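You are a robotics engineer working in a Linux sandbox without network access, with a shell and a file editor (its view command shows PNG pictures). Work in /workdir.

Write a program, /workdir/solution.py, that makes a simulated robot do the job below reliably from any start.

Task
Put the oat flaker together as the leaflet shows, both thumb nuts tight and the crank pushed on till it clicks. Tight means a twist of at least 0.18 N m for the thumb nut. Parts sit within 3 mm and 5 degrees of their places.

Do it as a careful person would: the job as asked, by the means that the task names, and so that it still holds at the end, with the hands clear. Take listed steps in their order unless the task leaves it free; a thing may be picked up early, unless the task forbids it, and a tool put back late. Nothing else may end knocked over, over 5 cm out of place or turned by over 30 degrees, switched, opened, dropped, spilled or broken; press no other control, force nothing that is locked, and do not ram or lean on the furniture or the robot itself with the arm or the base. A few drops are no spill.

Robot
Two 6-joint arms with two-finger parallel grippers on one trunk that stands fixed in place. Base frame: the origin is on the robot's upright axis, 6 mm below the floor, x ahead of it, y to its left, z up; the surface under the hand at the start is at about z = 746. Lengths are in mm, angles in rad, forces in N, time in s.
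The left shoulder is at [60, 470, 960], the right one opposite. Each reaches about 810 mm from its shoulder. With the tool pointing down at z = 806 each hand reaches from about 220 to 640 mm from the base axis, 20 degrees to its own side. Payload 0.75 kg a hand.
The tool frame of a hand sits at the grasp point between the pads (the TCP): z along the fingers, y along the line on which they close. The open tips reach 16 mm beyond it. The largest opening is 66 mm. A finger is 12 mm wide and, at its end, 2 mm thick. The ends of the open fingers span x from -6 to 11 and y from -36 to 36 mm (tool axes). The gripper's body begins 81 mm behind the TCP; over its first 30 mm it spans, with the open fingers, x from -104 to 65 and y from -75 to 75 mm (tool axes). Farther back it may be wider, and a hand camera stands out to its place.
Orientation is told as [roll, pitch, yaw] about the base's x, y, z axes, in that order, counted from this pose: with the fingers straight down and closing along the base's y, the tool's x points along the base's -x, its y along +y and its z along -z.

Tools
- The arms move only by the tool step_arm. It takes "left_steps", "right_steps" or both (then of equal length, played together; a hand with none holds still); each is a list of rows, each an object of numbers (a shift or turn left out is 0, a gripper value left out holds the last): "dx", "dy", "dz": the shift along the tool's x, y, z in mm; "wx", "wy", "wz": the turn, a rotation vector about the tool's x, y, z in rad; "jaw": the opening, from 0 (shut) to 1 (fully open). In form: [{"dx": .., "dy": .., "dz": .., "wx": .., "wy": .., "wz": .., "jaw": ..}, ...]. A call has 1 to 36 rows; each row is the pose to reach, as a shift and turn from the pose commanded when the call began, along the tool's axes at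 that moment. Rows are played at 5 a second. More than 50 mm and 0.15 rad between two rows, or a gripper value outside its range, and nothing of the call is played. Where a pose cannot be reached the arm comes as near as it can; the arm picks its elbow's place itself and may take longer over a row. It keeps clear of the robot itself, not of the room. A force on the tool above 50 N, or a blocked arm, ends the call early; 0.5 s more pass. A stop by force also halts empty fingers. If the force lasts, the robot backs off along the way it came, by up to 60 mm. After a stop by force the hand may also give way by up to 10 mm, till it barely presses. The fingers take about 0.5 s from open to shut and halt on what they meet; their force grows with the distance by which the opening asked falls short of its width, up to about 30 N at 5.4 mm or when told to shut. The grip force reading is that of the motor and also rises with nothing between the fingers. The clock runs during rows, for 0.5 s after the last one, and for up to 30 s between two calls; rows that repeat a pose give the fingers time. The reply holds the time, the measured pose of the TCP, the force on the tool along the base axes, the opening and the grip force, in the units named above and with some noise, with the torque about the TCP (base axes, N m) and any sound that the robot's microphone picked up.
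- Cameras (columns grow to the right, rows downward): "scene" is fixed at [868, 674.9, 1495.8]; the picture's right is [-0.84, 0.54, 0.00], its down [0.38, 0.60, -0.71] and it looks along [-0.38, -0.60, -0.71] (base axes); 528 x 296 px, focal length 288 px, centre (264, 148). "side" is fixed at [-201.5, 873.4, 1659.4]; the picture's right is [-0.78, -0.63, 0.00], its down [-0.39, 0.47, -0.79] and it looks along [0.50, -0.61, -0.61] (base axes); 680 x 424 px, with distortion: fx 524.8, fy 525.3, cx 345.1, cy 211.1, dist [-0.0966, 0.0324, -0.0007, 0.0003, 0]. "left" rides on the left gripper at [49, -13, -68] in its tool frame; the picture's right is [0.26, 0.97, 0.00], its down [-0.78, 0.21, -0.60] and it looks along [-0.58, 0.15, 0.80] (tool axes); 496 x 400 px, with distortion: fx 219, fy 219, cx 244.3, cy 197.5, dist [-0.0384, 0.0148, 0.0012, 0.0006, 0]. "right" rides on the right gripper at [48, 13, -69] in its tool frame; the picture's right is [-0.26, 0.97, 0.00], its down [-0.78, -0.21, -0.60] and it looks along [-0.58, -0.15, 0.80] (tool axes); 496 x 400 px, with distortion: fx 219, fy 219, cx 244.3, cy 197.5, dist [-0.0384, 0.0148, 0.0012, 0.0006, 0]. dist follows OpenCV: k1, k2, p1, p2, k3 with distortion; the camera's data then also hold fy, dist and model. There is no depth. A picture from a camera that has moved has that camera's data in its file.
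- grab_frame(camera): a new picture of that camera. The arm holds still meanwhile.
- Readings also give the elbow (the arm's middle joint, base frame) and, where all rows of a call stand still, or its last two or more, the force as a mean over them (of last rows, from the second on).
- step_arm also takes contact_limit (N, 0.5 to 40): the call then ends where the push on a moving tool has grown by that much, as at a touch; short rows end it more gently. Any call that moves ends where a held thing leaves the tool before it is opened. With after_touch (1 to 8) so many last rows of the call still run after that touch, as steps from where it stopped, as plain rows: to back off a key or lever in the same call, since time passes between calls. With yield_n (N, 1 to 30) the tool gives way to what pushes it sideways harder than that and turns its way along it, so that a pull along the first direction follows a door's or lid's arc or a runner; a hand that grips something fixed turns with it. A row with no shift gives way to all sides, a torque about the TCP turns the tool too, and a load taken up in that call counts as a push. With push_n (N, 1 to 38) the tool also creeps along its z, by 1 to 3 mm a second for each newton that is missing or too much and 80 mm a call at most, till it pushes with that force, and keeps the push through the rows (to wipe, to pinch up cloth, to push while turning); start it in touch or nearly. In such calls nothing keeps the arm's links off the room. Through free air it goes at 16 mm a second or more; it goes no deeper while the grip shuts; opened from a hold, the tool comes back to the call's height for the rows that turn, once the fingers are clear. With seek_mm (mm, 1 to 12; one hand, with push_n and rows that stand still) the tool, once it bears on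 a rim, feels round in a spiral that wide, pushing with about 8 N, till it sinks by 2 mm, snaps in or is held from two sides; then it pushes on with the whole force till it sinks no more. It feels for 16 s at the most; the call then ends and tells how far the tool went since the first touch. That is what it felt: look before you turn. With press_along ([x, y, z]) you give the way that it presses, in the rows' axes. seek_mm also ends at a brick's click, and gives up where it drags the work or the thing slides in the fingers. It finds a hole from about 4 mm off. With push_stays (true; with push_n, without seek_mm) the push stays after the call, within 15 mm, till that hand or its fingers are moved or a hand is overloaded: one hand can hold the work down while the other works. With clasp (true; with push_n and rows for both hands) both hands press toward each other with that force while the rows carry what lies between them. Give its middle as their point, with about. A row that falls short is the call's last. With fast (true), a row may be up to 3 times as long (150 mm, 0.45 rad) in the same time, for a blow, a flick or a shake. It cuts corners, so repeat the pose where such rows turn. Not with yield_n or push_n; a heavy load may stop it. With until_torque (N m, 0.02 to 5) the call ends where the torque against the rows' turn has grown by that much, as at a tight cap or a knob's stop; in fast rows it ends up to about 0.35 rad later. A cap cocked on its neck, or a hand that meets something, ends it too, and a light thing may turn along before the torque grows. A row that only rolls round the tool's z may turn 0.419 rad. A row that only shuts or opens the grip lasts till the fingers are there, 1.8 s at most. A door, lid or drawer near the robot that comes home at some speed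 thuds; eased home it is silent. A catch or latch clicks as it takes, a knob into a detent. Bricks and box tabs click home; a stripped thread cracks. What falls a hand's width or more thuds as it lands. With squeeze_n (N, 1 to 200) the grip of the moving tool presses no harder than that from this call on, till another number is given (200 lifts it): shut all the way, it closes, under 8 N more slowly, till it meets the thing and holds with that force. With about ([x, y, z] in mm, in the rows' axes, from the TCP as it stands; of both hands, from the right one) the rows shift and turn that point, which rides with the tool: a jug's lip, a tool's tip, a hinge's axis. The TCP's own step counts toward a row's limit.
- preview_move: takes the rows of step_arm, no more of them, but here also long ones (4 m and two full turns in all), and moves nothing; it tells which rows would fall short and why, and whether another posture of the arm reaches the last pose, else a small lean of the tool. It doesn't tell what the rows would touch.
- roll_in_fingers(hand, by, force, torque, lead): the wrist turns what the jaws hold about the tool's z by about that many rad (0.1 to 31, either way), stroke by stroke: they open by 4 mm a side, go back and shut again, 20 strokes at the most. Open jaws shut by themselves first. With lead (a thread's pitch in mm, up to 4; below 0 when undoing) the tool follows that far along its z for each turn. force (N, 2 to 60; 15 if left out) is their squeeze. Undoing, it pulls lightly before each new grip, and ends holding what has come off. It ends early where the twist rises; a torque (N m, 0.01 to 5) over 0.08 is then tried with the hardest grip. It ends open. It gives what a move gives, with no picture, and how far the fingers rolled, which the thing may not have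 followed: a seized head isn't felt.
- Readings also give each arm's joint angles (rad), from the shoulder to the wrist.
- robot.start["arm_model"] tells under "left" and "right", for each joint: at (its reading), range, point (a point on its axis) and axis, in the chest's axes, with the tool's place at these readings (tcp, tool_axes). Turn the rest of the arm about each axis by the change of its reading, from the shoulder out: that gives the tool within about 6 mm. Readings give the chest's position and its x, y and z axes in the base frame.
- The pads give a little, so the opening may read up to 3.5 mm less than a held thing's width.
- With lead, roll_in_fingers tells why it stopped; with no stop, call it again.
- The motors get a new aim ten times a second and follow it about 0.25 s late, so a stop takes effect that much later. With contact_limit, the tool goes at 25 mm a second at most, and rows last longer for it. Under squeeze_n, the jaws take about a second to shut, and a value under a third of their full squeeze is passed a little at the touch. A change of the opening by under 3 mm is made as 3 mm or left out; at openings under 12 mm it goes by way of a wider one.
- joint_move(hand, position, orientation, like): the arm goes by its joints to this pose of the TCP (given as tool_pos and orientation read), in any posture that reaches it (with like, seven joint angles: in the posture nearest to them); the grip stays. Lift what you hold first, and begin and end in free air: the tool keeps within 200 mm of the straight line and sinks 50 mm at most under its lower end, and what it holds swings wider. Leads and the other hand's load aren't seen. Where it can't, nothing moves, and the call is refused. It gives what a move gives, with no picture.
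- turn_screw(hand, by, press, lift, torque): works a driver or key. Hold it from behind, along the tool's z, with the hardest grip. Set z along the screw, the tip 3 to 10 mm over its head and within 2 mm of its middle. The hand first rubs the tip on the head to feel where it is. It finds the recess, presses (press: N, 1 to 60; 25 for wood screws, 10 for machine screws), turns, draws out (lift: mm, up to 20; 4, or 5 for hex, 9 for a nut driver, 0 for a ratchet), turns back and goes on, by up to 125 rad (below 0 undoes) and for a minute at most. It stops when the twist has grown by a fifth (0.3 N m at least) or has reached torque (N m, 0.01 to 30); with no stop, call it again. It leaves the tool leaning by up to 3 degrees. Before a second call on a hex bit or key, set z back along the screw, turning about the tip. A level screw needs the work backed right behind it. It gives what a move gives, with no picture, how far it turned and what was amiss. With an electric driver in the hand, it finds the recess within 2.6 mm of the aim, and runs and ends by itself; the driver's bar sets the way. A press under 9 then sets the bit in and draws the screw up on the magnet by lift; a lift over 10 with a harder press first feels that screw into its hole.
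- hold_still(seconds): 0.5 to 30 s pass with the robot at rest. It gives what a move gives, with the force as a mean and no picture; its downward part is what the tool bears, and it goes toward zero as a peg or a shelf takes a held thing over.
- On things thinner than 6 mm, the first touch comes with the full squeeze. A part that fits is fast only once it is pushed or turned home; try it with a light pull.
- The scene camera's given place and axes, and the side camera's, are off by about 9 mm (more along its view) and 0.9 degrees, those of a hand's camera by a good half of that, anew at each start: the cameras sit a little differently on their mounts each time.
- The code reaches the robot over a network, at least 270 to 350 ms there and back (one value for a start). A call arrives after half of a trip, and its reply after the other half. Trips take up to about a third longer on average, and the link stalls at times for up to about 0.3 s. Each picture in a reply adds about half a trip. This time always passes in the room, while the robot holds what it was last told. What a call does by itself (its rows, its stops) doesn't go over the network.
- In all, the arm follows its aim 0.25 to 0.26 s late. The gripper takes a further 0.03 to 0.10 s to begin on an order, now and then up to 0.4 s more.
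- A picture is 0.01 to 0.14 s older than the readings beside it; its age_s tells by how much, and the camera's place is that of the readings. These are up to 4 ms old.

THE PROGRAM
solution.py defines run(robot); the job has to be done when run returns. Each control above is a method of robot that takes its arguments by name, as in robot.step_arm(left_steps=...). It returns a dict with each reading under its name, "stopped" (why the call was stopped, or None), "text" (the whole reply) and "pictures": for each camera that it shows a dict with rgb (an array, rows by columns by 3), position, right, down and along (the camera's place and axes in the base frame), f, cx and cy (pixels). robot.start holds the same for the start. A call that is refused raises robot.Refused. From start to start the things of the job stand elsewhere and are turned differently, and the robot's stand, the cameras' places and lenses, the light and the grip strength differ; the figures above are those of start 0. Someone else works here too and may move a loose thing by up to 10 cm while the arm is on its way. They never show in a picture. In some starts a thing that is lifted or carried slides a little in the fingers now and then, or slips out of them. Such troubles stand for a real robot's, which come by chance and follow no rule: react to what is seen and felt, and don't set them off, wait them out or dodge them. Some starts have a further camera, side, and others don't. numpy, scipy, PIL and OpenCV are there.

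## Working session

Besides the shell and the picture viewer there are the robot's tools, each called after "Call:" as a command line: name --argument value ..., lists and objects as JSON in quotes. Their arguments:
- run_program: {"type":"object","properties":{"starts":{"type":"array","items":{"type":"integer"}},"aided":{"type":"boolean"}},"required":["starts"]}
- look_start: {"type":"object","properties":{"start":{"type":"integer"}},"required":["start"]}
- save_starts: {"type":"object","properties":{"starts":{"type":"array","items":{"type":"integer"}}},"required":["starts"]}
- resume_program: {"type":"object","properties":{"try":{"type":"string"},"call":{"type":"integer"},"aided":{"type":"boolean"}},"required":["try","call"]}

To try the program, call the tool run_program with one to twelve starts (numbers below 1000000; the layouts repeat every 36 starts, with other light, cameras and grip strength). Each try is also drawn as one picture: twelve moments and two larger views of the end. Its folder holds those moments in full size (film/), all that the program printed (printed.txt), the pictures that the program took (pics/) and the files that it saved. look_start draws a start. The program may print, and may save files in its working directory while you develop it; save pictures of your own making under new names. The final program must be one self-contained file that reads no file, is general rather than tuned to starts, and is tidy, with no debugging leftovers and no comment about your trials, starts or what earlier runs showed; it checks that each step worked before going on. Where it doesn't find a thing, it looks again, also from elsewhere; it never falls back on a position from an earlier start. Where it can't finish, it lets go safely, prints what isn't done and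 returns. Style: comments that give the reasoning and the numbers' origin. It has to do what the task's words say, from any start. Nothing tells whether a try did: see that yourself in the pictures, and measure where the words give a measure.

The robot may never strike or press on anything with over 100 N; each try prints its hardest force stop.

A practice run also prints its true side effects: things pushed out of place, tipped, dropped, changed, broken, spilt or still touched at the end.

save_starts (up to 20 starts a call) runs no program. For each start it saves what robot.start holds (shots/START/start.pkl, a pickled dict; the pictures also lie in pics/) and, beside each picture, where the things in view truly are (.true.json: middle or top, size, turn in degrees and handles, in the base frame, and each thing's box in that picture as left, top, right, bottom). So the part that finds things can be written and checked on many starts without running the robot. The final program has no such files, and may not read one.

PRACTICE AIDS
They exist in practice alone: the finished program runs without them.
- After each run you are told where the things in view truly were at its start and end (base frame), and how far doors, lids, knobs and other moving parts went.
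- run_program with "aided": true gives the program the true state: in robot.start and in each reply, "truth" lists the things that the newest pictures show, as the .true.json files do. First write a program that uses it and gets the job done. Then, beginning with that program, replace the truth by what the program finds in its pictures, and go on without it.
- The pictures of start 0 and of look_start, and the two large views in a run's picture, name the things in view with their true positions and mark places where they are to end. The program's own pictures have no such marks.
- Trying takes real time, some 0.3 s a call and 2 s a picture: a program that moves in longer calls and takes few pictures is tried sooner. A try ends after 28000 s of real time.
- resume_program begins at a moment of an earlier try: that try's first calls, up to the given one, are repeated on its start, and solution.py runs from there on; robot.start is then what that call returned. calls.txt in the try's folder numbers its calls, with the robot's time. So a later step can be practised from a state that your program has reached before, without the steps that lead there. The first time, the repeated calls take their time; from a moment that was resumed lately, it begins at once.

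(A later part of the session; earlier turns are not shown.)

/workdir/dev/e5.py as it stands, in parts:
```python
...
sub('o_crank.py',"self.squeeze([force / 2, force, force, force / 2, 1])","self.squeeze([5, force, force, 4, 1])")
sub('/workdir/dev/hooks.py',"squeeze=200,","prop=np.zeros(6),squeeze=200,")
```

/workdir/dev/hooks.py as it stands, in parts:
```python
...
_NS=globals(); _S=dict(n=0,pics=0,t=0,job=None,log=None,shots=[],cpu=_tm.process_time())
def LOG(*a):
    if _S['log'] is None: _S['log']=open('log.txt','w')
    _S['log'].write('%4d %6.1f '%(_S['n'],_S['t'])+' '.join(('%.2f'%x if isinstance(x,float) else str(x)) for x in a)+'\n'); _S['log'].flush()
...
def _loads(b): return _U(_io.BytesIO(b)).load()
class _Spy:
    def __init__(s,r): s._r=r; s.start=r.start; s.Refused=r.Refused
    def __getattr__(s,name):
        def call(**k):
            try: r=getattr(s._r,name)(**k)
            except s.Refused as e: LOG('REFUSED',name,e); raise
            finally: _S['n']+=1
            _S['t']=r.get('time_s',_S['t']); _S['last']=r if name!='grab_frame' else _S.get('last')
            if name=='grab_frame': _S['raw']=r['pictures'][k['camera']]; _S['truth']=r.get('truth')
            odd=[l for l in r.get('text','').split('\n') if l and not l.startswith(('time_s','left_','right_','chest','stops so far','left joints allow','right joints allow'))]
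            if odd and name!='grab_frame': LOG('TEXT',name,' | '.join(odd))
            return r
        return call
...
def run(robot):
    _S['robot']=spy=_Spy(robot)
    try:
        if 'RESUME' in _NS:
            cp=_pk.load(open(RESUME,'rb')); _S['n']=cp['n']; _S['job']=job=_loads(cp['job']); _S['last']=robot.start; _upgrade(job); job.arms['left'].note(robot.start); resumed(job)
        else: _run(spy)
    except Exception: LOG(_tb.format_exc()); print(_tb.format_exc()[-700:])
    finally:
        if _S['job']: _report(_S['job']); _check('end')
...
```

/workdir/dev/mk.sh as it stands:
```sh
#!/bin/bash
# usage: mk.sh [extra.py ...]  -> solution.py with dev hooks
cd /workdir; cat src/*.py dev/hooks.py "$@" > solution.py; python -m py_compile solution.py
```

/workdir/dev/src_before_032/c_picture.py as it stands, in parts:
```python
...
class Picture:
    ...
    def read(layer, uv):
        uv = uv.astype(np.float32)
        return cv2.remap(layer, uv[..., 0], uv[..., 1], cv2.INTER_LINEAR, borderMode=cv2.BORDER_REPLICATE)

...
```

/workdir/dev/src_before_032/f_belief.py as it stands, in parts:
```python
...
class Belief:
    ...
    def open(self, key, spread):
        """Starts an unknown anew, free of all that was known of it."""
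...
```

```bash
cd /workdir && cat src/a_head.py src/h_room.py src/i_arm.py
```

```text
"""Puts the oat flaker together.  Lengths are in mm, angles in rad."""
import collections
import contextlib
import itertools
import math

import cv2
import numpy as np
from scipy.spatial import ConvexHull
from scipy.spatial.transform import Rotation

cv2.setNumThreads(1)
X, Y, Z = np.eye(3)
DEG = math.pi / 180
HANDS = ("left", "right")
OTHER = {"left": "right", "right": "left"}
SIDE = {"left": 1, "right": -1}


# ---------------------------------------------------------------- poses

def unit(v):
    return v / (np.linalg.norm(v, axis=-1, keepdims=True) + 1e-12)


def skew(v):
    return np.array([[0, -v[2], v[1]], [v[2], 0, -v[0]], [-v[1], v[0], 0]])


def rot(w):
    """Rotation matrix of a rotation vector."""
    return cv2.Rodrigues(np.asarray(w, float))[0]


def rotvec(R):
    return Rotation.from_matrix(R).as_rotvec()


def wrap(a, period=2 * math.pi):
    return (a + period / 2) % period - period / 2


def pose(p=(0, 0, 0), R=None):
    T = np.eye(4)
    T[:3, 3] = p
    if R is not None:
        T[:3, :3] = R
    return T


def inv(T):
    return np.linalg.inv(T)


def carry(T, points):
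    """Points taken along by a pose; with many poses, one row of points for each."""
    return np.asarray(points, float) @ T[..., :3, :3].swapaxes(-1, -2) + (T[:3, 3] if T.ndim == 2 else T[:, None, :3, 3])


def nudge(T, d):
    """T shifted by d[:3] and turned by d[3:6] about its own origin, both along the outer axes."""
    return pose(T[:3, 3] + d[:3], rot(d[3:6]) @ T[:3, :3])


def gap(A, B):
    """The nudge that takes B to A."""
    return np.r_[A[:3, 3] - B[:3, 3], rotvec(A[:3, :3] @ B[:3, :3].T)]


def lever(r):
    """How a nudge of one point shows at a point r farther on the same rigid thing."""
    A = np.eye(6)
    A[:3, 3:] = -skew(r)
    return A


def both(R):
    """Turns both halves of a nudge."""
    return np.kron(np.eye(2), R)


def shifted(T, v):
    return pose(T[:3, 3] + v, T[:3, :3])


def yaw_of(T):
    return math.atan2(T[1, 0] - T[0, 1], T[0, 0] + T[1, 1])


def level(p, yaw=0.0):
    return pose(p, rot(yaw * Z))


def between(A, B, t):
    return nudge(A, t * gap(B, A))


class Trouble(Exception):
    """A step has not worked; the message says what was seen or felt."""


class Stopped(Trouble):
    """The robot has ended a move early."""


class NoWay(Trouble):
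    """A move was not begun, as there is no room or reach for it."""
# ---------------------------------------------------------------- keeping clear

# Seen from the flaker's base, which stands square to the table: the table top, the wall some
# 590 mm to the right, and the leaflet, whose foot is 150 to 200 mm behind and which leans back.
FURNITURE = (Shape().box((-900, 900), (-900, 1200), (-200, -BASE_HIGH))
             .box((-900, 900), (-900, -555), (-200, 900))
             .solid([(x, y, z) for y in (-305, 280) for x, z in ((158, -24), (265, 270), (500, 270), (500, -24))])
             .done(500))
PARKED = {hand: pose((340, 376 * SIDE[hand], 1070), FINGERS_DOWN) for hand in HANDS}
LIMB = 38.0  # the radius of forearm and elbow


def apart(a, poses, size, b, T, other_size, cap):
    """How far shape a, in each of the poses, stays from shape b at T; at most `cap`."""
    result = np.full(len(poses), float(cap))
    near = (np.linalg.norm(carry(poses, a.middle[None] * size)[:, 0] - carry(T, b.middle * other_size), axis=1)
            < a.radius * size + b.radius * other_size + cap)
    if near.any():
        within = inv(T) @ poses[near]
        result[near] = b.nearest(carry(within, a.bones * size) / other_size, cap)
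        if b not in (FURNITURE, DECK):
            result[near] = np.minimum(result[near], a.nearest(carry(inv(within), b.bones * other_size) / size, cap))
    return result


def forearm(hand, tools):
    """Points from the wrist to the elbow, for each tool pose."""
    q = joints_for(hand, tools)
    out = UPPER_ARM[0] * np.cos(q[:, 1]) + UPPER_ARM[2] * np.sin(q[:, 1])
    up = UPPER_ARM[2] * np.cos(q[:, 1]) - UPPER_ARM[0] * np.sin(q[:, 1])
    elbow = SHOULDER[hand] + np.c_[out * np.cos(q[:, 0]), out * np.sin(q[:, 0]), up]
    wrist = tools[:, :3, 3] - HAND * tools[:, :3, 2]
    return wrist[:, None] + np.linspace(0, 1, 9)[:, None] * (elbow - wrist)[:, None]


def strain(hand, tools, slack=False):
    """How awkward each tool pose is for that arm: 0 is easy, and infinity out of the question."""
    q = joints_for(hand, tools)
    room = np.minimum(q - LOWEST, HIGHEST - q)
    # At 0.2 rad the elbow is straight and at 0 the wrist is; near there small moves take large turns.
    # An upper arm that leans back puts the elbow out toward the wall.
    least = np.stack([q[..., 2] - .46, q[..., 4] - .17, room[..., 3:].min(-1) - .1, q[..., 1] + .4,
                      2 * room[..., 1] - .13], -1)
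    cost = (np.clip(1 - least / [.45, .35, .3, .3, .3], 0, None) ** 2 * [2, 1.5, 1, 1, 1]).sum(-1) + .1 * q[..., 3] ** 2
    return np.where((least > -.06 * slack).all(-1), cost, np.inf)


class Room:
    """Tells how much room a hand and its load have."""

    def __init__(self, belief):
        self.belief = belief
        self.frame = None  # where the base stood at first
        self.unseen = 170.0  # while parts are sought, all up to this height over the table counts as taken
        self.shyness = 5.0  # how far the robot keeps the hand, as it reads it, from its own deck

    @property
    def table(self):
        return self.frame[2, 3] - BASE_HIGH * self.belief.size

    @staticmethod
    def hand_shapes(opening):
        """Each with its pose in the tool frame and a margin: the palm's shape is known less well."""
        return [(FINGER, finger_pose(sign, opening), 0) for sign in (1, -1)] + [(PALM, np.eye(4), 4)]

    def things(self, but=()):
        """Each thing that stands in the room, as shape, pose and size."""
        found = [(b.shape, b.T, self.belief.size) for b in self.belief.bodies if b not in but and not b.hand]
        if self.frame is not None:
            found.append((FURNITURE, shifted(self.frame, BASE_HIGH * (1 - self.belief.size) * Z), 1))
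        return found + [(DECK, np.eye(4), 1)]

    def beside(self, tools, opening, things, cap):
        """The least gap between the gripper and these things, for each tool pose."""
        return np.min([np.full(len(tools), float(cap))] + [
            apart(shape, tools @ T, 1, *thing, cap + margin) - margin
            for shape, T, margin in self.hand_shapes(opening) for thing in things], 0)

    def leeway(self, hand, tools, opening):
        """Above 0 for each true tool pose that the robot, going by its readings, will take to be clear of itself."""
        deck, result, q = self.things()[-1:], np.full(len(tools), 99.0), joints_for(hand, tools)
        near = (self.beside(tools, opening, deck, 60) < 60) & np.isfinite(q).all(1)
        if near.any():
            read = np.array([tool_at(hand, true - self.belief.error(hand, true)) for true in q[near]])
            result[near] = 3 * (self.beside(read, opening, deck, 60) - self.shyness)
        return result

    def clearance(self, hand, tools, opening, load=None, but=(), cap=20, alone=False):
        """The least gap about the whole arm and its load, for each tool pose; alone: with the other arm parked."""
        belief, tools, things = self.belief, np.reshape(tools, (-1, 4, 4)), self.things(but)
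        there = PARKED[OTHER[hand]] if alone else belief.tool(OTHER[hand])
        # the other hand's place is less sure than that of the things, and it sways
        neighbours = [(shape, there @ T, 1) for shape, T, _ in self.hand_shapes(belief.jaws[OTHER[hand]])]
        gaps = [self.beside(tools, opening, things, cap), self.beside(tools, opening, neighbours, cap + 12) - 12]
        if load:
            gaps += [apart(load.shape, tools @ load.T, belief.size, *thing, cap) for thing in things + neighbours]
        own, others = forearm(hand, tools), forearm(OTHER[hand], there[None])[0]
        palms = carry(tools, PALM.bones[::5])
        for a, b, thick in ((own, others, 2 * LIMB), (palms, others, LIMB), (own, carry(there, PALM.bones[::5]), LIMB)):
            gaps.append(np.linalg.norm(a[:, :, None] - b, axis=-1).min((1, 2)) - thick - 20)
        gaps += [shape.nearest(carry(inv(T), own) / size, LIMB + cap) - LIMB for shape, T, size in things]
        gaps.append(self.leeway(hand, tools, opening))
        if self.unseen and self.frame is not None:
            lowest = np.minimum(palms[..., 2].min(1), carry(tools, [(0, 36, 16), (0, -36, 16)])[..., 2].min(1))
            gaps.append(lowest - self.table - self.unseen)
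        return np.nan_to_num(np.min(gaps, 0), nan=-99)

    def free(self, shape, T, but=(), cap=20):
        """The gap about a part at T, lifted a little off what it stands on."""
        return min(apart(shape, shifted(T, 3 * Z)[None], self.belief.size, *thing, cap)[0]
                   for thing in self.things(but) if thing[0] is not FURNITURE)


# ---------------------------------------------------------------- moving and looking

class Arm:
    """One arm with its camera.  It is told true poses and works out what to command.

    Rows count from the commanded pose, so that is tracked in `aim`, as joint angles.  A joint
    rests off its aim by its sag under weight, and trails it by its friction, which grows with
    the load; both are made up for, and what is left is learnt for each way of turning.
    """

    SAG = np.array([0, 2.85, 3.3, 8, 5, 0]) / 1000  # rad for each N m
    DRAG = np.array([4.2, 3, 1.5, 3.5, 2, 8]) / 1000
    DRAG_PER_TORQUE = np.array([0, 1.5, 2.2, 5, 5, 0]) / 1000
    TRUST = np.array([.5, .6, .5, .2, .2, .15])  # the wrist's joints stop at random within 4 mrad
    FULL = 200  # the squeeze that stands for no limit

    def __init__(self, robot, belief, room, hand):
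        self.robot, self.belief, self.room, self.hand = robot, belief, room, hand
        self.aim, self.sure, self.learnt = None, False, np.zeros((2, 6))
        self.prop = np.zeros(6)  # what the robot adds to the command after a stop, so that the arm sags no further
        self.opening = 66.0  # as asked for; the belief has it as read
        self.hold = 0.0  # the opening as read when the load was taken
        self.squeeze = self.squeeze_told = self.FULL
        self.dropped, self.heard = None, ""

    @property
    def tool(self):
        return self.belief.tool(self.hand)

    @property
    def load(self):
        return self.belief.held(self.hand)

    @property
    def width(self):
        return self.belief.jaws[self.hand]

    @property
    def joints(self):
        q = self.belief.q[self.hand]
        return q + self.belief.error(self.hand, q)

    def note(self, reply):
        """The tool's pose is read more finely than the joints are, so their angles are worked out from it."""
        for hand, sign in zip(HANDS, (-1, 1)):
            rough = np.delete(reply[hand + "_joint angles"], 2) * [sign, 1, 1, sign, 1, sign]
            R = Rotation.from_euler("xyz", reply[hand + "_orientation"]).as_matrix() @ FINGERS_DOWN
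            q = joints_for(hand, pose(reply[hand + "_tool_pos"], R))
            self.belief.moved(hand, q if np.abs(q - rough).max() < .02 else rough)
            self.belief.jaws[hand] = reply[hand + "_gripper_width"]
        self.heard += "".join(line for line in reply["text"].splitlines() if line.startswith("heard"))
        return reply

    def jump(self, q):
        """Goes to these joint readings with a joint move, after which the commanded pose is known exactly."""
        T, sign = tool_at(self.hand, q), -1 if self.hand == "left" else 1
        with contextlib.suppress(self.robot.Refused):
            self.note(self.robot.joint_move(
                hand=self.hand, like=np.insert(q * [sign, 1, 1, sign, 1, sign], 2, 0).tolist(), position=T[:3, 3].tolist(),
                orientation=Rotation.from_matrix(T[:3, :3] @ FINGERS_DOWN).as_euler("xyz").tolist()))
            self.aim, self.sure, self.prop = q.copy(), True, np.zeros(6)

    def aims_for(self, path):
        """The aims that take the joints along a path of true angles, and the way each turns last."""
        hand, before, aims = self.hand, self.belief.q[self.hand], []
        for i, true in enumerate(path):
            q = true - self.belief.error(hand, true)
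            torque = self.belief.torques(hand, true)
            drag = self.DRAG + self.DRAG_PER_TORQUE * np.abs(torque)
            low, high = -self.SAG * torque - drag + self.learnt[0], -self.SAG * torque + drag + self.learnt[1]
            if i == 0:
                way = np.clip(2 * (self.aim - before - low) / np.maximum(high - low, .002) - 1, -1, 1)
            way = np.clip(way + (q - before) / .0015, -1, 1)
            aims.append(q + low + (high - low) * (way + 1) / 2)
            before = q
        return aims, way

    def rows(self, aims):
        back = inv(tool_at(self.hand, self.aim - self.prop))
        steps = [gap(back @ tool_at(self.hand, q - self.prop), np.eye(4)).tolist() for q in aims]
        return [dict(zip(("dx", "dy", "dz", "wx", "wy", "wz"), step), jaw=self.opening / 66) for step in steps]

    def play(self, moves, **options):
        """One call of the robot; `moves` has the aims for this arm, or for both."""
        rows = {arm.hand + "_steps": arm.rows(aims) for arm, aims in moves.items()}
        if self.squeeze != self.squeeze_told:
            options["squeeze_n"] = self.squeeze
        try:
            reply = self.note(self.robot.step_arm(**rows, **options))
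            self.squeeze_told = self.squeeze
        except self.robot.Refused as refusal:
            raise NoWay(f"the {self.hand} arm's move was refused: {refusal}") from refusal
        stopped = reply["stopped"] or "out of reach" * ("out of reach" in reply["text"])
        self.room.shyness += 5 * ("robot's body" in reply["text"])
        for arm, aims in moves.items():
            arm.aim, q = aims[-1], self.belief.q[arm.hand]
            if stopped:
                arm.aim, arm.sure = q - self.SAG * self.belief.torques(arm.hand, q), False
            if reply["stopped"]:
                arm.prop = arm.aim - q
        if self.load and ("left the tool" in stopped or self.width < min(2, self.hold - 3)):
            self.lose()
        if stopped:
            raise Stopped(f"the {self.hand} arm stopped: {stopped}")
        return reply

    def lose(self):
        self.dropped = self.load
        self.belief.release(self.dropped, (3, 3, 3, .1, .1, .1))
        raise Trouble(f"the {self.dropped.kind} has left the fingers")

    def send(self, aims):
        """Plays aims as rows; steps that are too long for a row are split."""
        split, before = [], self.aim
        for aim in aims:
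            step = gap(tool_at(self.hand, aim), tool_at(self.hand, before))
            parts = max(1, math.ceil(np.linalg.norm(step[:3]) / 47), math.ceil(np.linalg.norm(step[3:]) / .14))
            split += [before + (aim - before) * (i + 1) / parts for i in range(parts)]
            before = aim
        return [self.play({self: split[first:first + 36]}) for first in range(0, len(split), 36)][-1]

    def follow(self, path, speed, free=True, rest=0, wait=0):
        """Goes along true joint angles at about `speed` mm a row, after `wait` still rows and before `rest` more."""
        path = np.array([self.joints] + list(path))
        tools = [tool_at(self.hand, q) for q in path]
        steps = np.array([gap(b, a) for a, b in zip(tools, tools[1:])])
        rows = np.maximum.reduce([np.linalg.norm(steps[:, :3], axis=1) / speed,
                                  np.linalg.norm(steps[:, 3:], axis=1) / np.minimum(.13, speed / 150),
                                  np.abs(np.diff(path, axis=0)).max(1) / .2]) + 1e-6
        along = np.r_[0, np.cumsum(rows)]
        count = math.ceil(along[-1] + min(2, along[-1]))
        pace = np.minimum(np.minimum(np.arange(count) + 1, count - np.arange(count)) / 3, 1)
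        marks = np.cumsum(pace) / pace.sum() * along[-1]
        aims, way = self.aims_for(np.stack([np.interp(marks, along, column) for column in path.T], 1))
        reply = self.send([self.aim] * wait + aims + aims[-1:] * rest)
        if free and not self.sure:
            self.aim = self.aim + np.clip(self.joints - path[-1], -.05, .05) * .8
        elif free:
            miss = np.clip(path[-1] - self.joints, -.008, .008) * self.TRUST
            self.learnt = np.clip(self.learnt + miss * np.array([way < -.9, way > .9]), -.02, .02)
        return reply

    def path_through(self, poses):
        """Joint angles for poses that lie close together, or None where the arm can't follow them."""
        path = joints_for(self.hand, poses)
        fine = (path[1:] > LOWEST + [0, 0, .33, .02, 0, .02]).all() and (path[1:] < HIGHEST - .02).all()
        return path if fine and np.abs(np.diff(path, axis=0)).max(initial=0) < .5 else None

    def slide(self, T, speed=12, free=True, rest=0):
        """Goes straight to a true pose."""
        d = gap(T, self.tool)
        count = 2 + int(np.linalg.norm(d[:3]) / 12 + np.linalg.norm(d[3:]) / .08)
        path = self.path_through([nudge(self.tool, d * t) for t in np.linspace(0, 1, count)])
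        if path is None:
            raise NoWay(f"the {self.hand} arm can't go straight there")
        self.follow(path[1:], speed, free, rest)

    def approach(self, T, tolerance, across=0 * Z):
        """Slides to a pose in free air, and again while it is further off than that, the way `across` aside."""
        for _ in range(3):
            self.slide(T, 6, rest=1)
            miss = gap(T, self.tool)
            if self.load:
                miss = gap(T @ self.load.T, self.tool @ self.load.T)
            if np.linalg.norm(miss[:3] - .7 * (miss[:3] @ across) * across) < tolerance:
                return

    def withdraw(self):
        """Takes the empty hand back and up from what it has been at, as far as the arm allows."""
        for back in (withdrawn(self.tool, 55), self.tool @ pose(-45 * Z), withdrawn(self.tool, 25)):
            with contextlib.suppress(NoWay):
                return self.slide(back, 6, free=False)
        raise NoWay(f"the {self.hand} hand can't draw back")

    def ascent(self, T, height):
        """The way up from T, drawn in toward the shoulder where the arm would be too near its full length."""
        poses, wrist = [], T[:3, 3] - HAND * T[:3, 2] - SHOULDER[self.hand]
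        for h in np.linspace(0, height, 2 + int(height / 12)):
            level_reach = math.sqrt(max(max(600 ** 2, wrist @ wrist) - (wrist[2] + h) ** 2, 1))
            poses.append(shifted(T, h * Z - unit(wrist * [1, 1, 0]) * max(0, np.hypot(*wrist[:2]) - level_reach)))
        return self.path_through(poses)

    def gaps(self, path, cap=20):
        opening = max(self.width, self.opening)
        return self.room.clearance(self.hand, [tool_at(self.hand, q) for q in path], opening, self.load, cap=cap)

    def arches(self, T):
        """Ways up, across and down to T, the lower first; then the same after a step back from the other arm."""
        # things may have been moved since they were seen, so an empty hand crosses above them all
        far = self.room.frame is not None and not self.load and np.linalg.norm(gap(T, self.tool)[:2]) > 80
        least = self.room.table + 175 if far else -np.inf
        for aside in (0 * X, SIDE[self.hand] * 90 * Y - 20 * X, -70 * self.tool[:3, 2], SIDE[self.hand] * 60 * Y - 70 * X):
            start = shifted(self.tool, aside)
            higher = max(start[2, 3], T[2, 3])
            back = self.path_through([shifted(self.tool, t * aside) for t in np.linspace(0, 1, 1 + 6 * aside.any())])
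            for lift, top in [(0, least), (30, least)] + [(30, max(higher + h, least)) for h in (0, 40, 90, 150, 220)]:
                up, down = (self.ascent(E, max(lift, top - E[2, 3])) for E in (start, T))
                if back is not None and up is not None and down is not None:
                    count = 2 + int(np.abs((up[-1] - down[-1]) * [650, 600, 500, 200, 220, 120]).sum() / 25)
                    yield np.r_[back[1:], up[1:], np.linspace(up[-1], down[-1], count)[1:-1], down[::-1]]

    def route(self, T):
        """The first way to T that keeps 20 mm clear, or else the clearest; and its gaps."""
        ends, ways, narrow = self.gaps([self.joints, joints_for(self.hand, T)]), [], []
        for path in self.arches(T):
            # near its ends the way need be no clearer than the ends are
            places, gaps = np.array([tool_at(self.hand, q)[:3, 3] for q in path]), self.gaps(path)
            away = np.linalg.norm(places[:, None] - [self.tool[:3, 3], T[:3, 3]], axis=2)
            spare = (gaps - np.minimum((ends - 1 + .15 * away).min(1), 20)).min()
            if spare >= 0:
                return path, gaps
            if (gaps > np.minimum((np.minimum(ends, 3) - 1.5 + .02 * away).min(1), 6)).all():
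                ways.append((spare, path, gaps))
            elif gaps.min() > min(ends.min(), 3) - 1.5:
                narrow.append((np.minimum(gaps - 6, 0).sum(), path, gaps))
            if len(ways) == 7:
                break
        if not (ways := ways or narrow):
            raise NoWay(f"the {self.hand} arm finds no clear way")
        return max(ways, key=lambda way: way[0])[1:]

    def travel(self, T):
        """The arm trails its aim and so cuts corners; it goes the slower the less room there is."""
        path, gaps = self.route(T)
        self.follow(path, np.interp(gaps, (3, 20), (6, 28 if self.load else 42)), rest=1)
        if not self.sure and self.gaps([self.joints], 30)[0] >= 30:
            self.jump(self.aim)

    def grip(self, opening):
        """Sets the opening and waits for the fingers."""
        self.opening = float(np.clip(opening, 0, 66))
        self.send([self.aim] * 3)

    def look(self):
        pic = Picture(self.robot.grab_frame(camera=self.hand)["pictures"][self.hand])
        # the picture's own pose is the finest reading of the joints
        q = joints_for(self.hand, pic.told @ inv(MOUNT[self.hand]))
        if np.abs(q - self.belief.q[self.hand]).max() < .02:
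            self.belief.moved(self.hand, q)
        return pic

    def facing(self, point, R, distance, above=25 * DEG):
        """The tool pose with axes R whose camera has the point `above` its axis, clear of the fingers."""
        ray = MOUNT[self.hand][:3, :3] @ [0, -math.sin(above), math.cos(above)]
        return pose(point - R @ (MOUNT[self.hand][:3, 3] + distance * ray), R)

    def heading(self, point):
        return math.atan2(*(point - SHOULDER[self.hand])[1::-1])

    def view(self, point, distance, turn=0.0, tilt=0.0, roll=0.0, toll=None):
        """Goes where the camera sees the point, as nearly as may be from the side and distance asked.

        `toll` gives a further cost for each place of the camera.
        """
        options, self.opening = [], self.opening if self.load else 66.0
        for swing, lean, far in itertools.product((0, -.3, .3, -.6, .6, -1, 1), np.arange(-20, 101, 15) * DEG,
                                                  (1, 1.15, 1.35, 1.6, 2, 2.5)):
            T = self.facing(point, leaning(self.heading(point) + turn + swing, lean, roll), distance * far)
            options.append((abs(swing) + 1.5 * abs(lean - tilt) + 3 * (far - 1), T))
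        costs, tools = (np.array(column) for column in zip(*options))
        costs += .5 * strain(self.hand, tools)
        if toll:
            costs[np.isfinite(costs)] += [toll(T @ MOUNT[self.hand]) for T in tools[np.isfinite(costs)]]
        for i in np.argsort(costs)[:100]:
            if np.isfinite(costs[i]) and self.gaps([joints_for(self.hand, tools[i])], 25)[0] >= 25:
                with contextlib.suppress(NoWay):
                    return self.travel(tools[i])
        raise NoWay(f"the {self.hand} camera finds no place to look from")

    def park(self):
        if np.linalg.norm(gap(self.tool, PARKED[self.hand])[:3]) > 50:
            self.travel(PARKED[self.hand])
```

```bash
cd /workdir && cat src/l_steps.py src/m_fit.py src/z_run.py
```

```text
# ---------------------------------------------------------------- the leaflet

GROOVE, RECESS, BLOCK_Z = 6.5, 5.0, 80.0
AXLE_Z, CLAMP_Z = BLOCK_Z + SEAT_FLOOR + SHAFT, BLOCK_Z + BLOCK_HIGH
PLATE_Z = CLAMP_Z + CLAMP_HIGH
NUT_Z = PLATE_Z + PLATE_HIGH
HOPPER_Z = NUT_Z - 15
THREAD = 6.1  # how far above its seat a nut's thread takes; the pitch is 1 mm
END_PLAY = 2.8  # how far a roller can slide either way between the blocks


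class Step:
    """A part's seat on the base.  It comes in against `way`, and meets its guide `mouth` before the seat.

    `drop` is how far before the seat it may be let go, where the fingers have no room to go on.
    """

    def __init__(self, kind, seat, mouth, drop=0.0, way=Z):
        self.kind, self.seat, self.mouth, self.drop, self.way = kind, np.array(seat, float), mouth, drop, way
        self.name = kind if KIT[kind][1] == 1 else ("left " if seat[1] > 0 else "right ") + kind
        self.body = None  # the part, once it has come to its guide
        self.done, self.turns = False, 0.0

    def place(self, scout):
        return scout.base.T @ pose(self.seat * scout.belief.size)

    def poses(self, scout, height=0.0):
        """The poses in which the part is that far from its seat; the crank may point any way."""
        T = self.place(scout) @ pose(height * self.way)
        return turned(T, *((Y, 0) if self.kind == "crank" else SYMMETRY[self.kind]))

    def ends(self, scout):
        """The poses in which the part may be let go, and its straight way out from there."""
        return self.poses(scout, self.drop), scout.base.T[:3, :3] @ self.way * (self.mouth * scout.belief.size + 12)

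    def miss(self, scout, T):
        """How far a pose is from the seat: along the way, across it, and by what angle."""
        local, (axis, steps) = inv(self.place(scout)) @ T, SYMMETRY[self.kind]
        if steps == 2:
            angle = min(np.linalg.norm(gap(T, seat)[3:]) for seat in self.poses(scout))
        else:
            axis = Y if self.kind == "crank" else axis
            angle = math.acos(np.clip(axis @ local[:3, :3] @ axis, -1, 1))
        return local[:3, 3] @ self.way, np.linalg.norm(np.cross(local[:3, 3], self.way)), angle

    def near(self, scout, T):
        """Whether a part at T is in its guide, or lies over it."""
        height, aside, _ = self.miss(scout, T)
        return aside < 30 and -8 < height < self.mouth + 25


def leaflet():
    def pair(kind, z, drop=0.0):
        return [Step(kind, (0, y, z), ROD_TOP - z, drop) for y in (ROD_Y, -ROD_Y)]

    # The two rollers are one step; with the rear one in first, the hand can lean away from it.
    return ([Step("cup", (0, 0, -RECESS), RECESS)] + pair("side", -GROOVE) + pair("block", BLOCK_Z)
            + [Step("short roller", (SEAT_X, 0, AXLE_Z), 10, 2), Step("long roller", (-SEAT_X, 0, AXLE_Z), 10, 2)]
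            + pair("clamp", CLAMP_Z, 3) + [Step("plate", (0, 0, PLATE_Z), ROD_TOP - PLATE_Z)] + pair("nut", NUT_Z, THREAD)
            + [Step("hopper", (0, 0, HOPPER_Z), 15), Step("lid", (0, 0, HOPPER_Z + 79), 7),
               Step("crank", (-SEAT_X, -76, AXLE_Z), 15.4 + END_PLAY, END_PLAY, -Y), Step("brush", SOCKET, 21.7)])


# ---------------------------------------------------------------- handling the parts

class Guide:
    """The straight way of a held part into its seat.  Heights count from the seat, along that way.

    The arm is soft, so a part that bears on something just stays behind its aim, at about 0.7 N a mm.
    """

    def __init__(self, fitter, arm, step, seat):
        self.fitter, self.scout, self.arm, self.step, self.body = fitter, fitter.scout, arm, step, arm.load
        self.seat = shifted(inv(self.scout.base.T) @ seat, -step.drop * step.way)
        self.mouth = step.mouth * arm.belief.size

    def tool(self, height, aside=0 * X, turn=0.0):
        offset = np.r_[height * self.step.way + aside, turn * self.step.way]
        return self.scout.base.T @ nudge(self.seat, offset) @ inv(self.body.T)

    @property
    def reached(self):
        return self.step.miss(self.scout, self.arm.belief.where(self.body))[0]

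    def push(self, height):
        self.arm.belief.jolt(self.scout.flaker, (.7, .7, .1, .001, .001, .007))
        self.arm.slide(self.tool(height), 2 if abs(self.reached - height) < 15 else 4, free=False, rest=1)

    def stir(self, rim, depth, reach):
        """Rubs the part lightly over a rim till it sinks.

        The arm is too soft round its waist to drag a part that way against friction.  So the part
        is shaken the stiff way, and while it slides it also drifts across, from -reach to reach.
        """
        arm, way = self.arm, self.step.way
        out = (arm.tool[:3, 3] - SHOULDER[arm.hand]) @ self.scout.base.T[:3, :3]
        stiff = unit(np.cross(way, np.cross(Z, out)))
        for rows in np.arange(1, 37).reshape(3, 12):
            path = arm.path_through([self.tool(
                rim - depth, reach * ((i / 18 - 1) * np.cross(way, stiff) + .75 * math.sin(i * math.pi / 3) * stiff),
                .008 * reach * math.sin(i * math.pi / 6)) for i in rows])
            if path is None or self.reached < rim - .6 * depth:
                return
            arm.send(arm.aims_for(path)[0])

    def enter(self, rim, *observers):
        """Gets the part past a rim."""
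        depth = min(10, rim - self.step.drop + 2)
        for attempt, reach in enumerate((2.5, -2.5, 3.5, -3.5, 2, -4.5, 4.5)):
            self.arm.approach(self.tool(rim + 6), 3)
            self.fitter.check_load(self.arm, *observers)
            self.scout.confirm()
            self.arm.approach(self.tool(rim + 3), 1, across=self.step.way)
            self.push(rim - 5)
            first = rim - self.reached  #DEV
            self.stir(rim, 5, reach)
            second = rim - self.reached  #DEV
            self.push(rim - depth)
            LOG('ENTRY', self.step.name, attempt, 'depth %.1f/%.1f/%.1f of %.1f' % (first, second, rim - self.reached, depth))
            if self.reached < rim - .45 * depth:
                return
        raise Trouble(f"the {self.step.name} doesn't find its way in")

    def lower(self, height):
        """Goes down the guide in stages; a part that cocks and jams on the way is eased and shaken."""
        for reach in (1.5, -2, 2.5, 0):
            stages = np.linspace(self.reached, height, 2 + int(abs(self.reached - height) / 25))
            for stage in stages[1:]:
                if self.reached > stage + 1:
                    self.push(stage)
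                if self.reached > stage + 4:
                    break
            else:
                return
            LOG('JAM', self.step.name, self.reached, stage)
            jam = self.reached
            self.push(jam + 1)
            self.fitter.check_load(self.arm)
            if reach and self.reached > height + 4:
                self.stir(self.reached, 6, reach)
        # from a little way up it may still settle by its own weight
        if self.reached > height + 25:
            raise Trouble(f"the {self.step.name} jams on its way down")


class Fitter:
    """Takes parts up, sets them down and fits them."""

    def __init__(self, scout):
        self.scout, self.belief, self.room, self.arms = scout, scout.belief, scout.room, scout.arms
        self.taken_from = None

    def opening_for(self, arm, tool, body, width, spares):
        """The opening that leaves most room on both faces of the fingers, on their way to or from `tool`."""
        way = [withdrawn(tool, back) for back in (0, 10, 25)]
        gaps = [min(spare / 2, self.room.clearance(arm.hand, way, min(66, width + spare), but=[body], alone=True).min())
                for spare in spares]
        return min(66, width + spares[np.argmax(gaps)])

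    def take(self, leg):
        arm, body, scout = self.arms[leg.hand], leg.body, self.scout
        wanted = inv(body.T) @ leg.tool
        self.arms[OTHER[leg.hand]].park()
        arm.opening = self.opening_for(arm, leg.tool, body, leg.span, (7, 10, 14, 18, 24, 30))
        arm.travel(withdrawn(leg.tool, 55))
        for back in (22, 0):
            scout.review(arm, scout.glance(arm))
            scout.confirm()
            arm.approach(withdrawn(body.T @ wanted, back), 2 + back / 10)
        arm.grip(0)
        if not -4.5 < arm.width - leg.width < 6:
            self.belief.loosen(body, (4, 4, 2, .05, .05, .1))
            raise Trouble(f"the fingers closed to {arm.width:.0f} mm on the {body.kind}")
        # the fingers square the part up to themselves, but leave it as it was within their plane
        offset = gap(inv(body.T @ wanted) @ arm.tool, np.eye(4)) * [1, 0, 1, 0, 1, 0]
        self.taken_from, arm.hold = body.T, arm.width
        body.T, body.hand = inv(leg.grip @ nudge(np.eye(4), offset)), arm.hand
        self.belief.open(body, (1, .8, 1, .03, .04, .04))
        arm.slide(shifted(arm.tool, leg.lift), 7, free=False)
        self.check_load(arm)
        return arm

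    def check_load(self, arm, *observers):
        """Measures how the part sits in the fingers, in which it may have slid."""
        body, seen = arm.load, []
        self.belief.loosen(body, (1, .2, 1, .01, .03, .01))
        for viewer in (arm,) + observers:
            pic = self.scout.glance(viewer)
            for extra in (None, (4, 4, 4, .15, .15, .15), (10, 10, 10, .3, .3, .3))[:3 if viewer is arm else 1]:
                seen.append(self.scout.refresh(viewer, pic, body, extra))
                if seen[-1]:
                    break
        if any(seen):
            return
        LOG('UNSEEN', body.kind, seen)
        if arm.width < .3 * arm.hold:
            arm.lose()
        if False in seen and body.kind != "brush":
            raise Trouble(f"the {body.kind} doesn't sit in the fingers as it should")

    def let_go(self, arm):
        body = arm.load
        opening = self.opening_for(arm, arm.tool, body, arm.width + 2, (4, 7, 10, 14))
        self.belief.release(body, (1, 1, 2, .03, .03, .03))
        arm.grip(opening)
        arm.withdraw()

    def set_down(self, arm, spot=None):
        """Stands the part that is held on the spot or, if the grip doesn't allow that, on any free one."""
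        body, planner = arm.load, Planner(self.scout, arm.load)
        T = planner.best_pose([] if spot is None else [planner.stop_at(spot)])
        T = planner.best_pose(planner.spots()) if T is None else T
        T = self.taken_from if T is None else T
        self.arms[OTHER[arm.hand]].park()
        arm.travel(shifted(T, 35 * Z) @ inv(body.T))
        with contextlib.suppress(Trouble):
            self.check_load(arm)
        if arm.load:
            arm.approach(shifted(T, 5 * Z) @ inv(body.T), 2)
            arm.slide(shifted(T, -2 * Z) @ inv(body.T), 3, free=False)
            self.let_go(arm)
            self.scout.review(arm, self.scout.glance(arm))

    def offer(self, arm, step, seat):
        """Brings the part before its guide."""
        guide = Guide(self, arm, step, seat)
        self.arms[OTHER[arm.hand]].park()
        arm.travel(guide.tool(guide.mouth + 12))
        step.body = arm.load
        return guide

    def insert(self, guide):
        """Lines the part up with both cameras, and takes it down to its seat."""
        arm, step, other = guide.arm, guide.step, self.arms[OTHER[guide.arm.hand]]
        self.scout.watch(other, arm.load)
        guide.enter(guide.mouth, other)
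        other.park()
        if step.kind == "side":
            guide.lower(GROOVE + 6)
            guide.enter(GROOVE)
        guide.lower(step.drop)
        LOG('SEAT', step.name, 'height %.1f' % guide.reached)

    def verify(self, arm, step, height=0.0):
        """Checks that the part which was let go has come down to that height, from three sides if need be."""
        scout, body, astray, votes = self.scout, step.body, [], []
        left_at, seats = body.T, step.poses(scout, height)
        seats = sorted(seats, key=lambda T: np.linalg.norm(gap(T, left_at)[3:]))[:24 if step.kind == "crank" else 1]
        for viewer in (arm, self.arms[OTHER[arm.hand]], arm):
            if votes:
                self.arms[OTHER[viewer.hand]].park()
                scout.watch(viewer, body)
            pic = scout.glance(viewer)
            scout.confirm()
            for T in seats + [left_at]:
                self.belief.rest_on(body, T, scout.base, (2, 2, 4, .04, .15 if step.kind == "crank" else .04, .07))
                votes.append(scout.refresh(viewer, pic, body))
                above, aside, angle = step.miss(scout, body.T)
                if votes[-1] or len(seats) < 2: LOG('VERIFY', step.name, votes[-1], 'up %.1f aside %.1f angle %.1f' % (above - height, aside, angle / DEG))  #DEV
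                # a part that has missed its guide rests on a rim, at least 4 mm up or 5 degrees askew
                if votes[-1] and above < height + 3.2 and aside < 5 and angle < 4.5 * DEG:
                    return self.settle(body, seats[0] if T is left_at else T)
                astray += [body.T] * bool(votes[-1])
        if not astray and False not in votes and step.miss(scout, left_at)[0] < step.drop + 4:
            return self.settle(body, seats[0])  # it was felt to go home, and no picture says otherwise
        step.body, body.fitted = None, False
        if astray:
            self.belief.rest_on(body, astray[-1], scout.base, (2, 2, 2, .04, .04, .04))
        else:
            scout.forget(body)
        raise Trouble(f"the {step.name} is not in its seat")

    def settle(self, body, T):
        self.belief.rest_on(body, T, self.scout.base, (.6, .6, 3, .01, .01, .01))
        body.fitted = True

    def clear(self, arm, step):
        """Gets a hand empty and away from the work, whatever has gone wrong."""
        if arm.load:
            T = self.belief.where(arm.load)
            if step.near(self.scout, T):
                out = max(0, step.mouth + 12 - step.miss(self.scout, T)[0]) * self.scout.base.T[:3, :3] @ step.way
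                arm.slide(shifted(arm.tool, out), 4, free=False)
            step.body = None
            # rollers and the brush are only safe in their holders
            self.set_down(arm, self.taken_from if step.kind in ("long roller", "short roller", "brush") else None)
            return
        if arm.opening < max(arm.width - 2, 1):
            arm.grip(arm.width + 10)
        if arm.gaps([arm.joints])[0] < 15:
            arm.withdraw()


# ---------------------------------------------------------------- the job

class Job:
    ATTEMPTS = 9  # for each step; a part may have to be set down and taken anew up to three times

    def __init__(self, robot):
        self.belief = Belief()
        self.room = Room(self.belief)
        self.arms = {hand: Arm(robot, self.belief, self.room, hand) for hand in HANDS}
        self.scout = Scout(self.belief, self.room, self.arms)
        self.fitter, self.steps, self.doubts = Fitter(self.scout), leaflet(), []
        self.arms["left"].note(robot.start)
        for hand, arm in self.arms.items():
            arm.aim = self.belief.q[hand].copy()

    def prepare(self):
        scout = self.scout
        for hand, arm in self.arms.items():
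            arm.jump(joints_for(hand, PARKED[hand]))
        self.persist(scout.find_base)
        for hand in ("right", "left"):
            self.persist(scout.calibrate, self.arms[hand])
            self.persist(scout.survey, hand, [kind for kind in KIT if KIT[kind][0] == hand])

    @staticmethod
    def persist(look, *arguments):
        for _ in range(2):
            with contextlib.suppress(Trouble):
                return look(*arguments)
        return look(*arguments)

    def fetch(self, step):
        """Takes a part of the step's kind one leg on: to its seat, or to a spot from which it can be taken better."""
        scout, fitter = self.scout, self.fitter
        bodies = [body for body in scout.loose if body.kind == step.kind]
        bodies = [body for body in bodies if step.near(scout, body.T)] or bodies
        legs = [Planner(scout, body).first_leg(step) for body in bodies]
        if not any(legs):
            legs = [Planner(scout, body, bold=True).first_leg(step) for body in bodies]
        if not any(legs):
            # they may have been seen wrongly
            for body in bodies:
                scout.forget(body)
            raise NoWay(f"no grip takes a {step.kind} to its place" if legs else f"no {step.kind} is to be seen")
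        leg = min(filter(None, legs), key=lambda leg: leg.cost)
        arm = fitter.take(leg)
        planner = Planner(scout, leg.body)
        seat = planner.best_pose([planner.seat(step)] * (leg.spot is None))
        if seat is None:
            fitter.set_down(arm, leg.spot)
            return arm
        guide = fitter.offer(arm, step, seat)
        if step.kind == "crank":
            Press(guide).run()
        else:
            fitter.insert(guide)
        fitter.let_go(arm)
        return arm

    def attempt(self, step):
        scout, fitter = self.scout, self.fitter
        arm = min(self.arms.values(), key=lambda a: np.linalg.norm(gap(a.tool, scout.base.T)[:3]))
        if scout.strayed:
            self.arms[OTHER[arm.hand]].park()
            scout.find_flaker(arm)
        if scout.lost_at is not None or not step.body and not any(body.kind == step.kind for body in scout.loose):
            scout.find_again()
        if not step.body:
            arm = self.fetch(step)
        if step.body and step.kind == "nut":
            fitter.verify(arm, step, max(0, THREAD - step.turns))
            spanner = Spanner(fitter, step)
            tight, arm = spanner.run(), spanner.arm
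            LOG('TWIST', tight, step.turns, spanner.arm.hand, spanner.tilt / DEG, len(spanner.axes))
            self.doubts += [f"the {step.name} wasn't felt to get tight"] * (not tight)
        if step.body:
            fitter.verify(arm, step)
            step.done = True

    def recover(self, step):
        """Gets both hands empty and clear, the idle one first, and notes a part that has fallen."""
        for arm in sorted(self.arms.values(), key=lambda a: bool(a.load)):
            for _ in range(3):
                with contextlib.suppress(Trouble):
                    self.fitter.clear(arm, step)
                    break
            # what fell over its guide may have dropped in, so that is looked for there first
            if arm.dropped and arm.dropped is not step.body:
                self.scout.forget(arm.dropped)
            arm.dropped = None
        step.turns *= bool(step.body)

    def work(self):
        """Each part goes on top of the last, so the work ends at a step that can't be done."""
        for step in self.steps:
            for _ in range(self.ATTEMPTS):
                try:
                    if not step.done and not any(arm.load for arm in self.arms.values()):
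                        self.attempt(step)
                except Trouble as trouble:
                    LOG('TROUBLE', trouble)
                    self.recover(step)
            if not step.done:
                return

    def finish(self):
        for arm in self.arms.values():
            with contextlib.suppress(Trouble):
                arm.park()
        undone = [step.name for step in self.steps if not step.done]
        print("Not fitted: " + ", ".join(undone) if undone else "The oat flaker is together", *self.doubts, sep="; ")


def run(robot):
    job = Job(robot)
    try:
        job.prepare()
        job.work()
    except Trouble as trouble:
        print(trouble)
    job.finish()
```

```bash
cd /workdir/dev && cat ed.py && python - <<'E'
import re
p='/workdir/dev/hooks.py'
s=open(p).read()
if 'class _Cap' not in s:
    s=s.replace("class _Spy:","class _Cap(BaseException): pass\nclass _Spy:")
    s=s.replace("            try: r=getattr(s._r,name)(**k)\n","            if _S['t']>_NS.get('CAP',3400): LOG('CAPPED'); raise _Cap()\n            try: r=getattr(s._r,name)(**k)\n")
    s=s.replace("    except Exception: LOG(_tb.format_exc())","    except _Cap: print('capped')\n    except Exception: LOG(_tb.format_exc())")
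    open(p,'w').write(s)
E
./mk.sh && echo built && cat dry.py && for n in 12 28; do timeout 250 python dry.py $n 2>&1 | tail -3 & done; wait
```

```text
def sub(f,a,b,n=1):
    f='/workdir/src/'+f if '/' not in f else f
    s=open(f).read(); assert s.count(a)>=1,(f,a); open(f,'w').write(s.replace(a,b,n))
def between(f,a,b,new):
    """replace from the start of a up to the start of b (None: the end)"""
    f='/workdir/src/'+f if '/' not in f else f
    s=open(f).read(); i=s.index(a); j=len(s) if b is None else s.index(b,i); open(f,'w').write(s[:i]+new+s[j:])
built
"""dry.py RUN...: kinematic dry run of solution.py's work() from a prepared belief; pictures are stubbed"""
import sys,os,pickle,glob,time
os.environ["OMP_NUM_THREADS"]=os.environ["OPENBLAS_NUM_THREADS"]="1"
os.makedirs('/tmp/dry%d'%os.getpid(),exist_ok=True); os.chdir('/tmp/dry%d'%os.getpid())
exec(compile(open('/workdir/solution.py').read(),'/workdir/solution.py','exec'))
class Fake:
    class Refused(Exception): pass
    def __init__(s): s.start={}; s.t=0; s.stop=0
    def bind(s,job):
        s.job=job; s.cmd={h:job.arms[h].aim.copy() for h in HANDS}; s.q={h:job.belief.q[h].copy() for h in HANDS}; s.w=dict(job.belief.jaws)
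    def rep(s,stopped=None):
        r=dict(stopped=stopped,text='',time_s=s.t)
        for h in HANDS:
            sg=-1 if h=='left' else 1
            r[h+'_joint angles']=np.insert(s.q[h]*[sg,1,1,sg,1,sg],2,0); T=tool_at(h,s.q[h]); r[h+'_tool_pos']=T[:3,3]; r[h+'_orientation']=Rotation.from_matrix(T[:3,:3]@FINGERS_DOWN).as_euler('xyz'); r[h+'_gripper_width']=s.w[h]; r[h+'_ft_force']=[0,0,0]; r[h+'_moment']=[0,0,0]
        return r
    def go(s,h,T):
        c=joints_for(h,T); assert np.isfinite(c).all(),'unreachable'; s.cmd[h]=c; tau=s.job.belief.torques(h,c); d=Arm.DRAG+Arm.DRAG_PER_TORQUE*abs(tau)
        s.q[h]=np.clip(s.q[h],c+Arm.SAG*tau-d,c+Arm.SAG*tau+d); s.t+=.2
    def joint_move(s,hand,position,orientation,like): s.go(hand,pose(position,Rotation.from_euler('xyz',orientation).as_matrix()@FINGERS_DOWN)); return s.rep()
    def hold_still(s,seconds): return s.rep()
    def step_arm(s,**k):
        for h in HANDS:
            if h+'_steps' in k:
                T=tool_at(h,s.cmd[h]); assert len(k[h+'_steps'])<=36
                for r in k[h+'_steps']:
                    s.go(h,T@pose([r['dx'],r['dy'],r['dz']],rot([r['wx'],r['wy'],r['wz']]))); s.w[h]=max(r['jaw']*66,s.stop if r['jaw']==0 and not (h=='left' and _S.get('kind')=='crank' and s.job.arms['right'].load) else 0)
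        s.t+=.9; r=s.rep(); r['text']='heard: snap'*('left_steps' in k and 'right_steps' in k); return r
Arm.look=lambda s:None; Scout.glance=lambda s,a:None; Scout.review=lambda s,a,p:None; Scout.refresh=lambda s,*a:True; Scout.find_again=lambda s:None
_check=lambda n:LOG('CP',n)
fake=Fake(); _wrap(Fitter,'take',before=lambda s,l: setattr(fake,'stop',l.width-1))
exec(open('/workdir/dev/synth.py').read())
_wrap(Fitter,'take',before=lambda s,l: _S['legs'].append((round(l.cost,1),l.body.kind)))
for run_ in sys.argv[1:]:
    _S['legs']=[]; LOG('=====',run_)
    _S['robot']=_Spy(fake); _S['n']=0; fake.t=0; f='/workdir/dev/prep_%s.pkl'%run_; t=time.time()
    job=_S['job']=synth(int(run_)%36,None,int(run_)//36) if run_.isdigit() else _loads(open(f,'rb').read()) if os.path.exists(f) else _loads(pickle.load(open(sorted(glob.glob('/workdir/runs/%s/cp/*.pkl'%run_))[0],'rb'))['job'])
    for a in job.arms.values(): a.robot=_S['robot']
    job.fitter=Fitter(job.scout); job.steps=[]; _upgrade(job)
    job.scout.lost_at=None; job.room.unseen=0; job.fitter=Fitter(job.scout); fake.bind(job); have={k:len(job.scout.of_kind(k)) for k in KIT}; job.steps=[]
    for st in leaflet():
        if have[st.kind]: have[st.kind]-=1; job.steps.append(st)
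    try: job.work(); res='ok'
    except Trouble as e: res=repr(e)
    print(run_,res,'calls',_S['n'],'sim %.0f cpu %.0f'%(fake.t,time.time()-t),'legs',len(_S['legs']),[(float(c),k) for c,k in _S['legs'] if c>7],'NOT DONE '*any(not s.done for s in job.steps),*[s.name for s in job.steps if not s.done][:1],os.getcwd()*any(not s.done for s in job.steps),flush=True)
12 ok calls 613 sim 1833 cpu 38 legs 17 []  
28 ok calls 614 sim 1829 cpu 47 legs 19 []  
```

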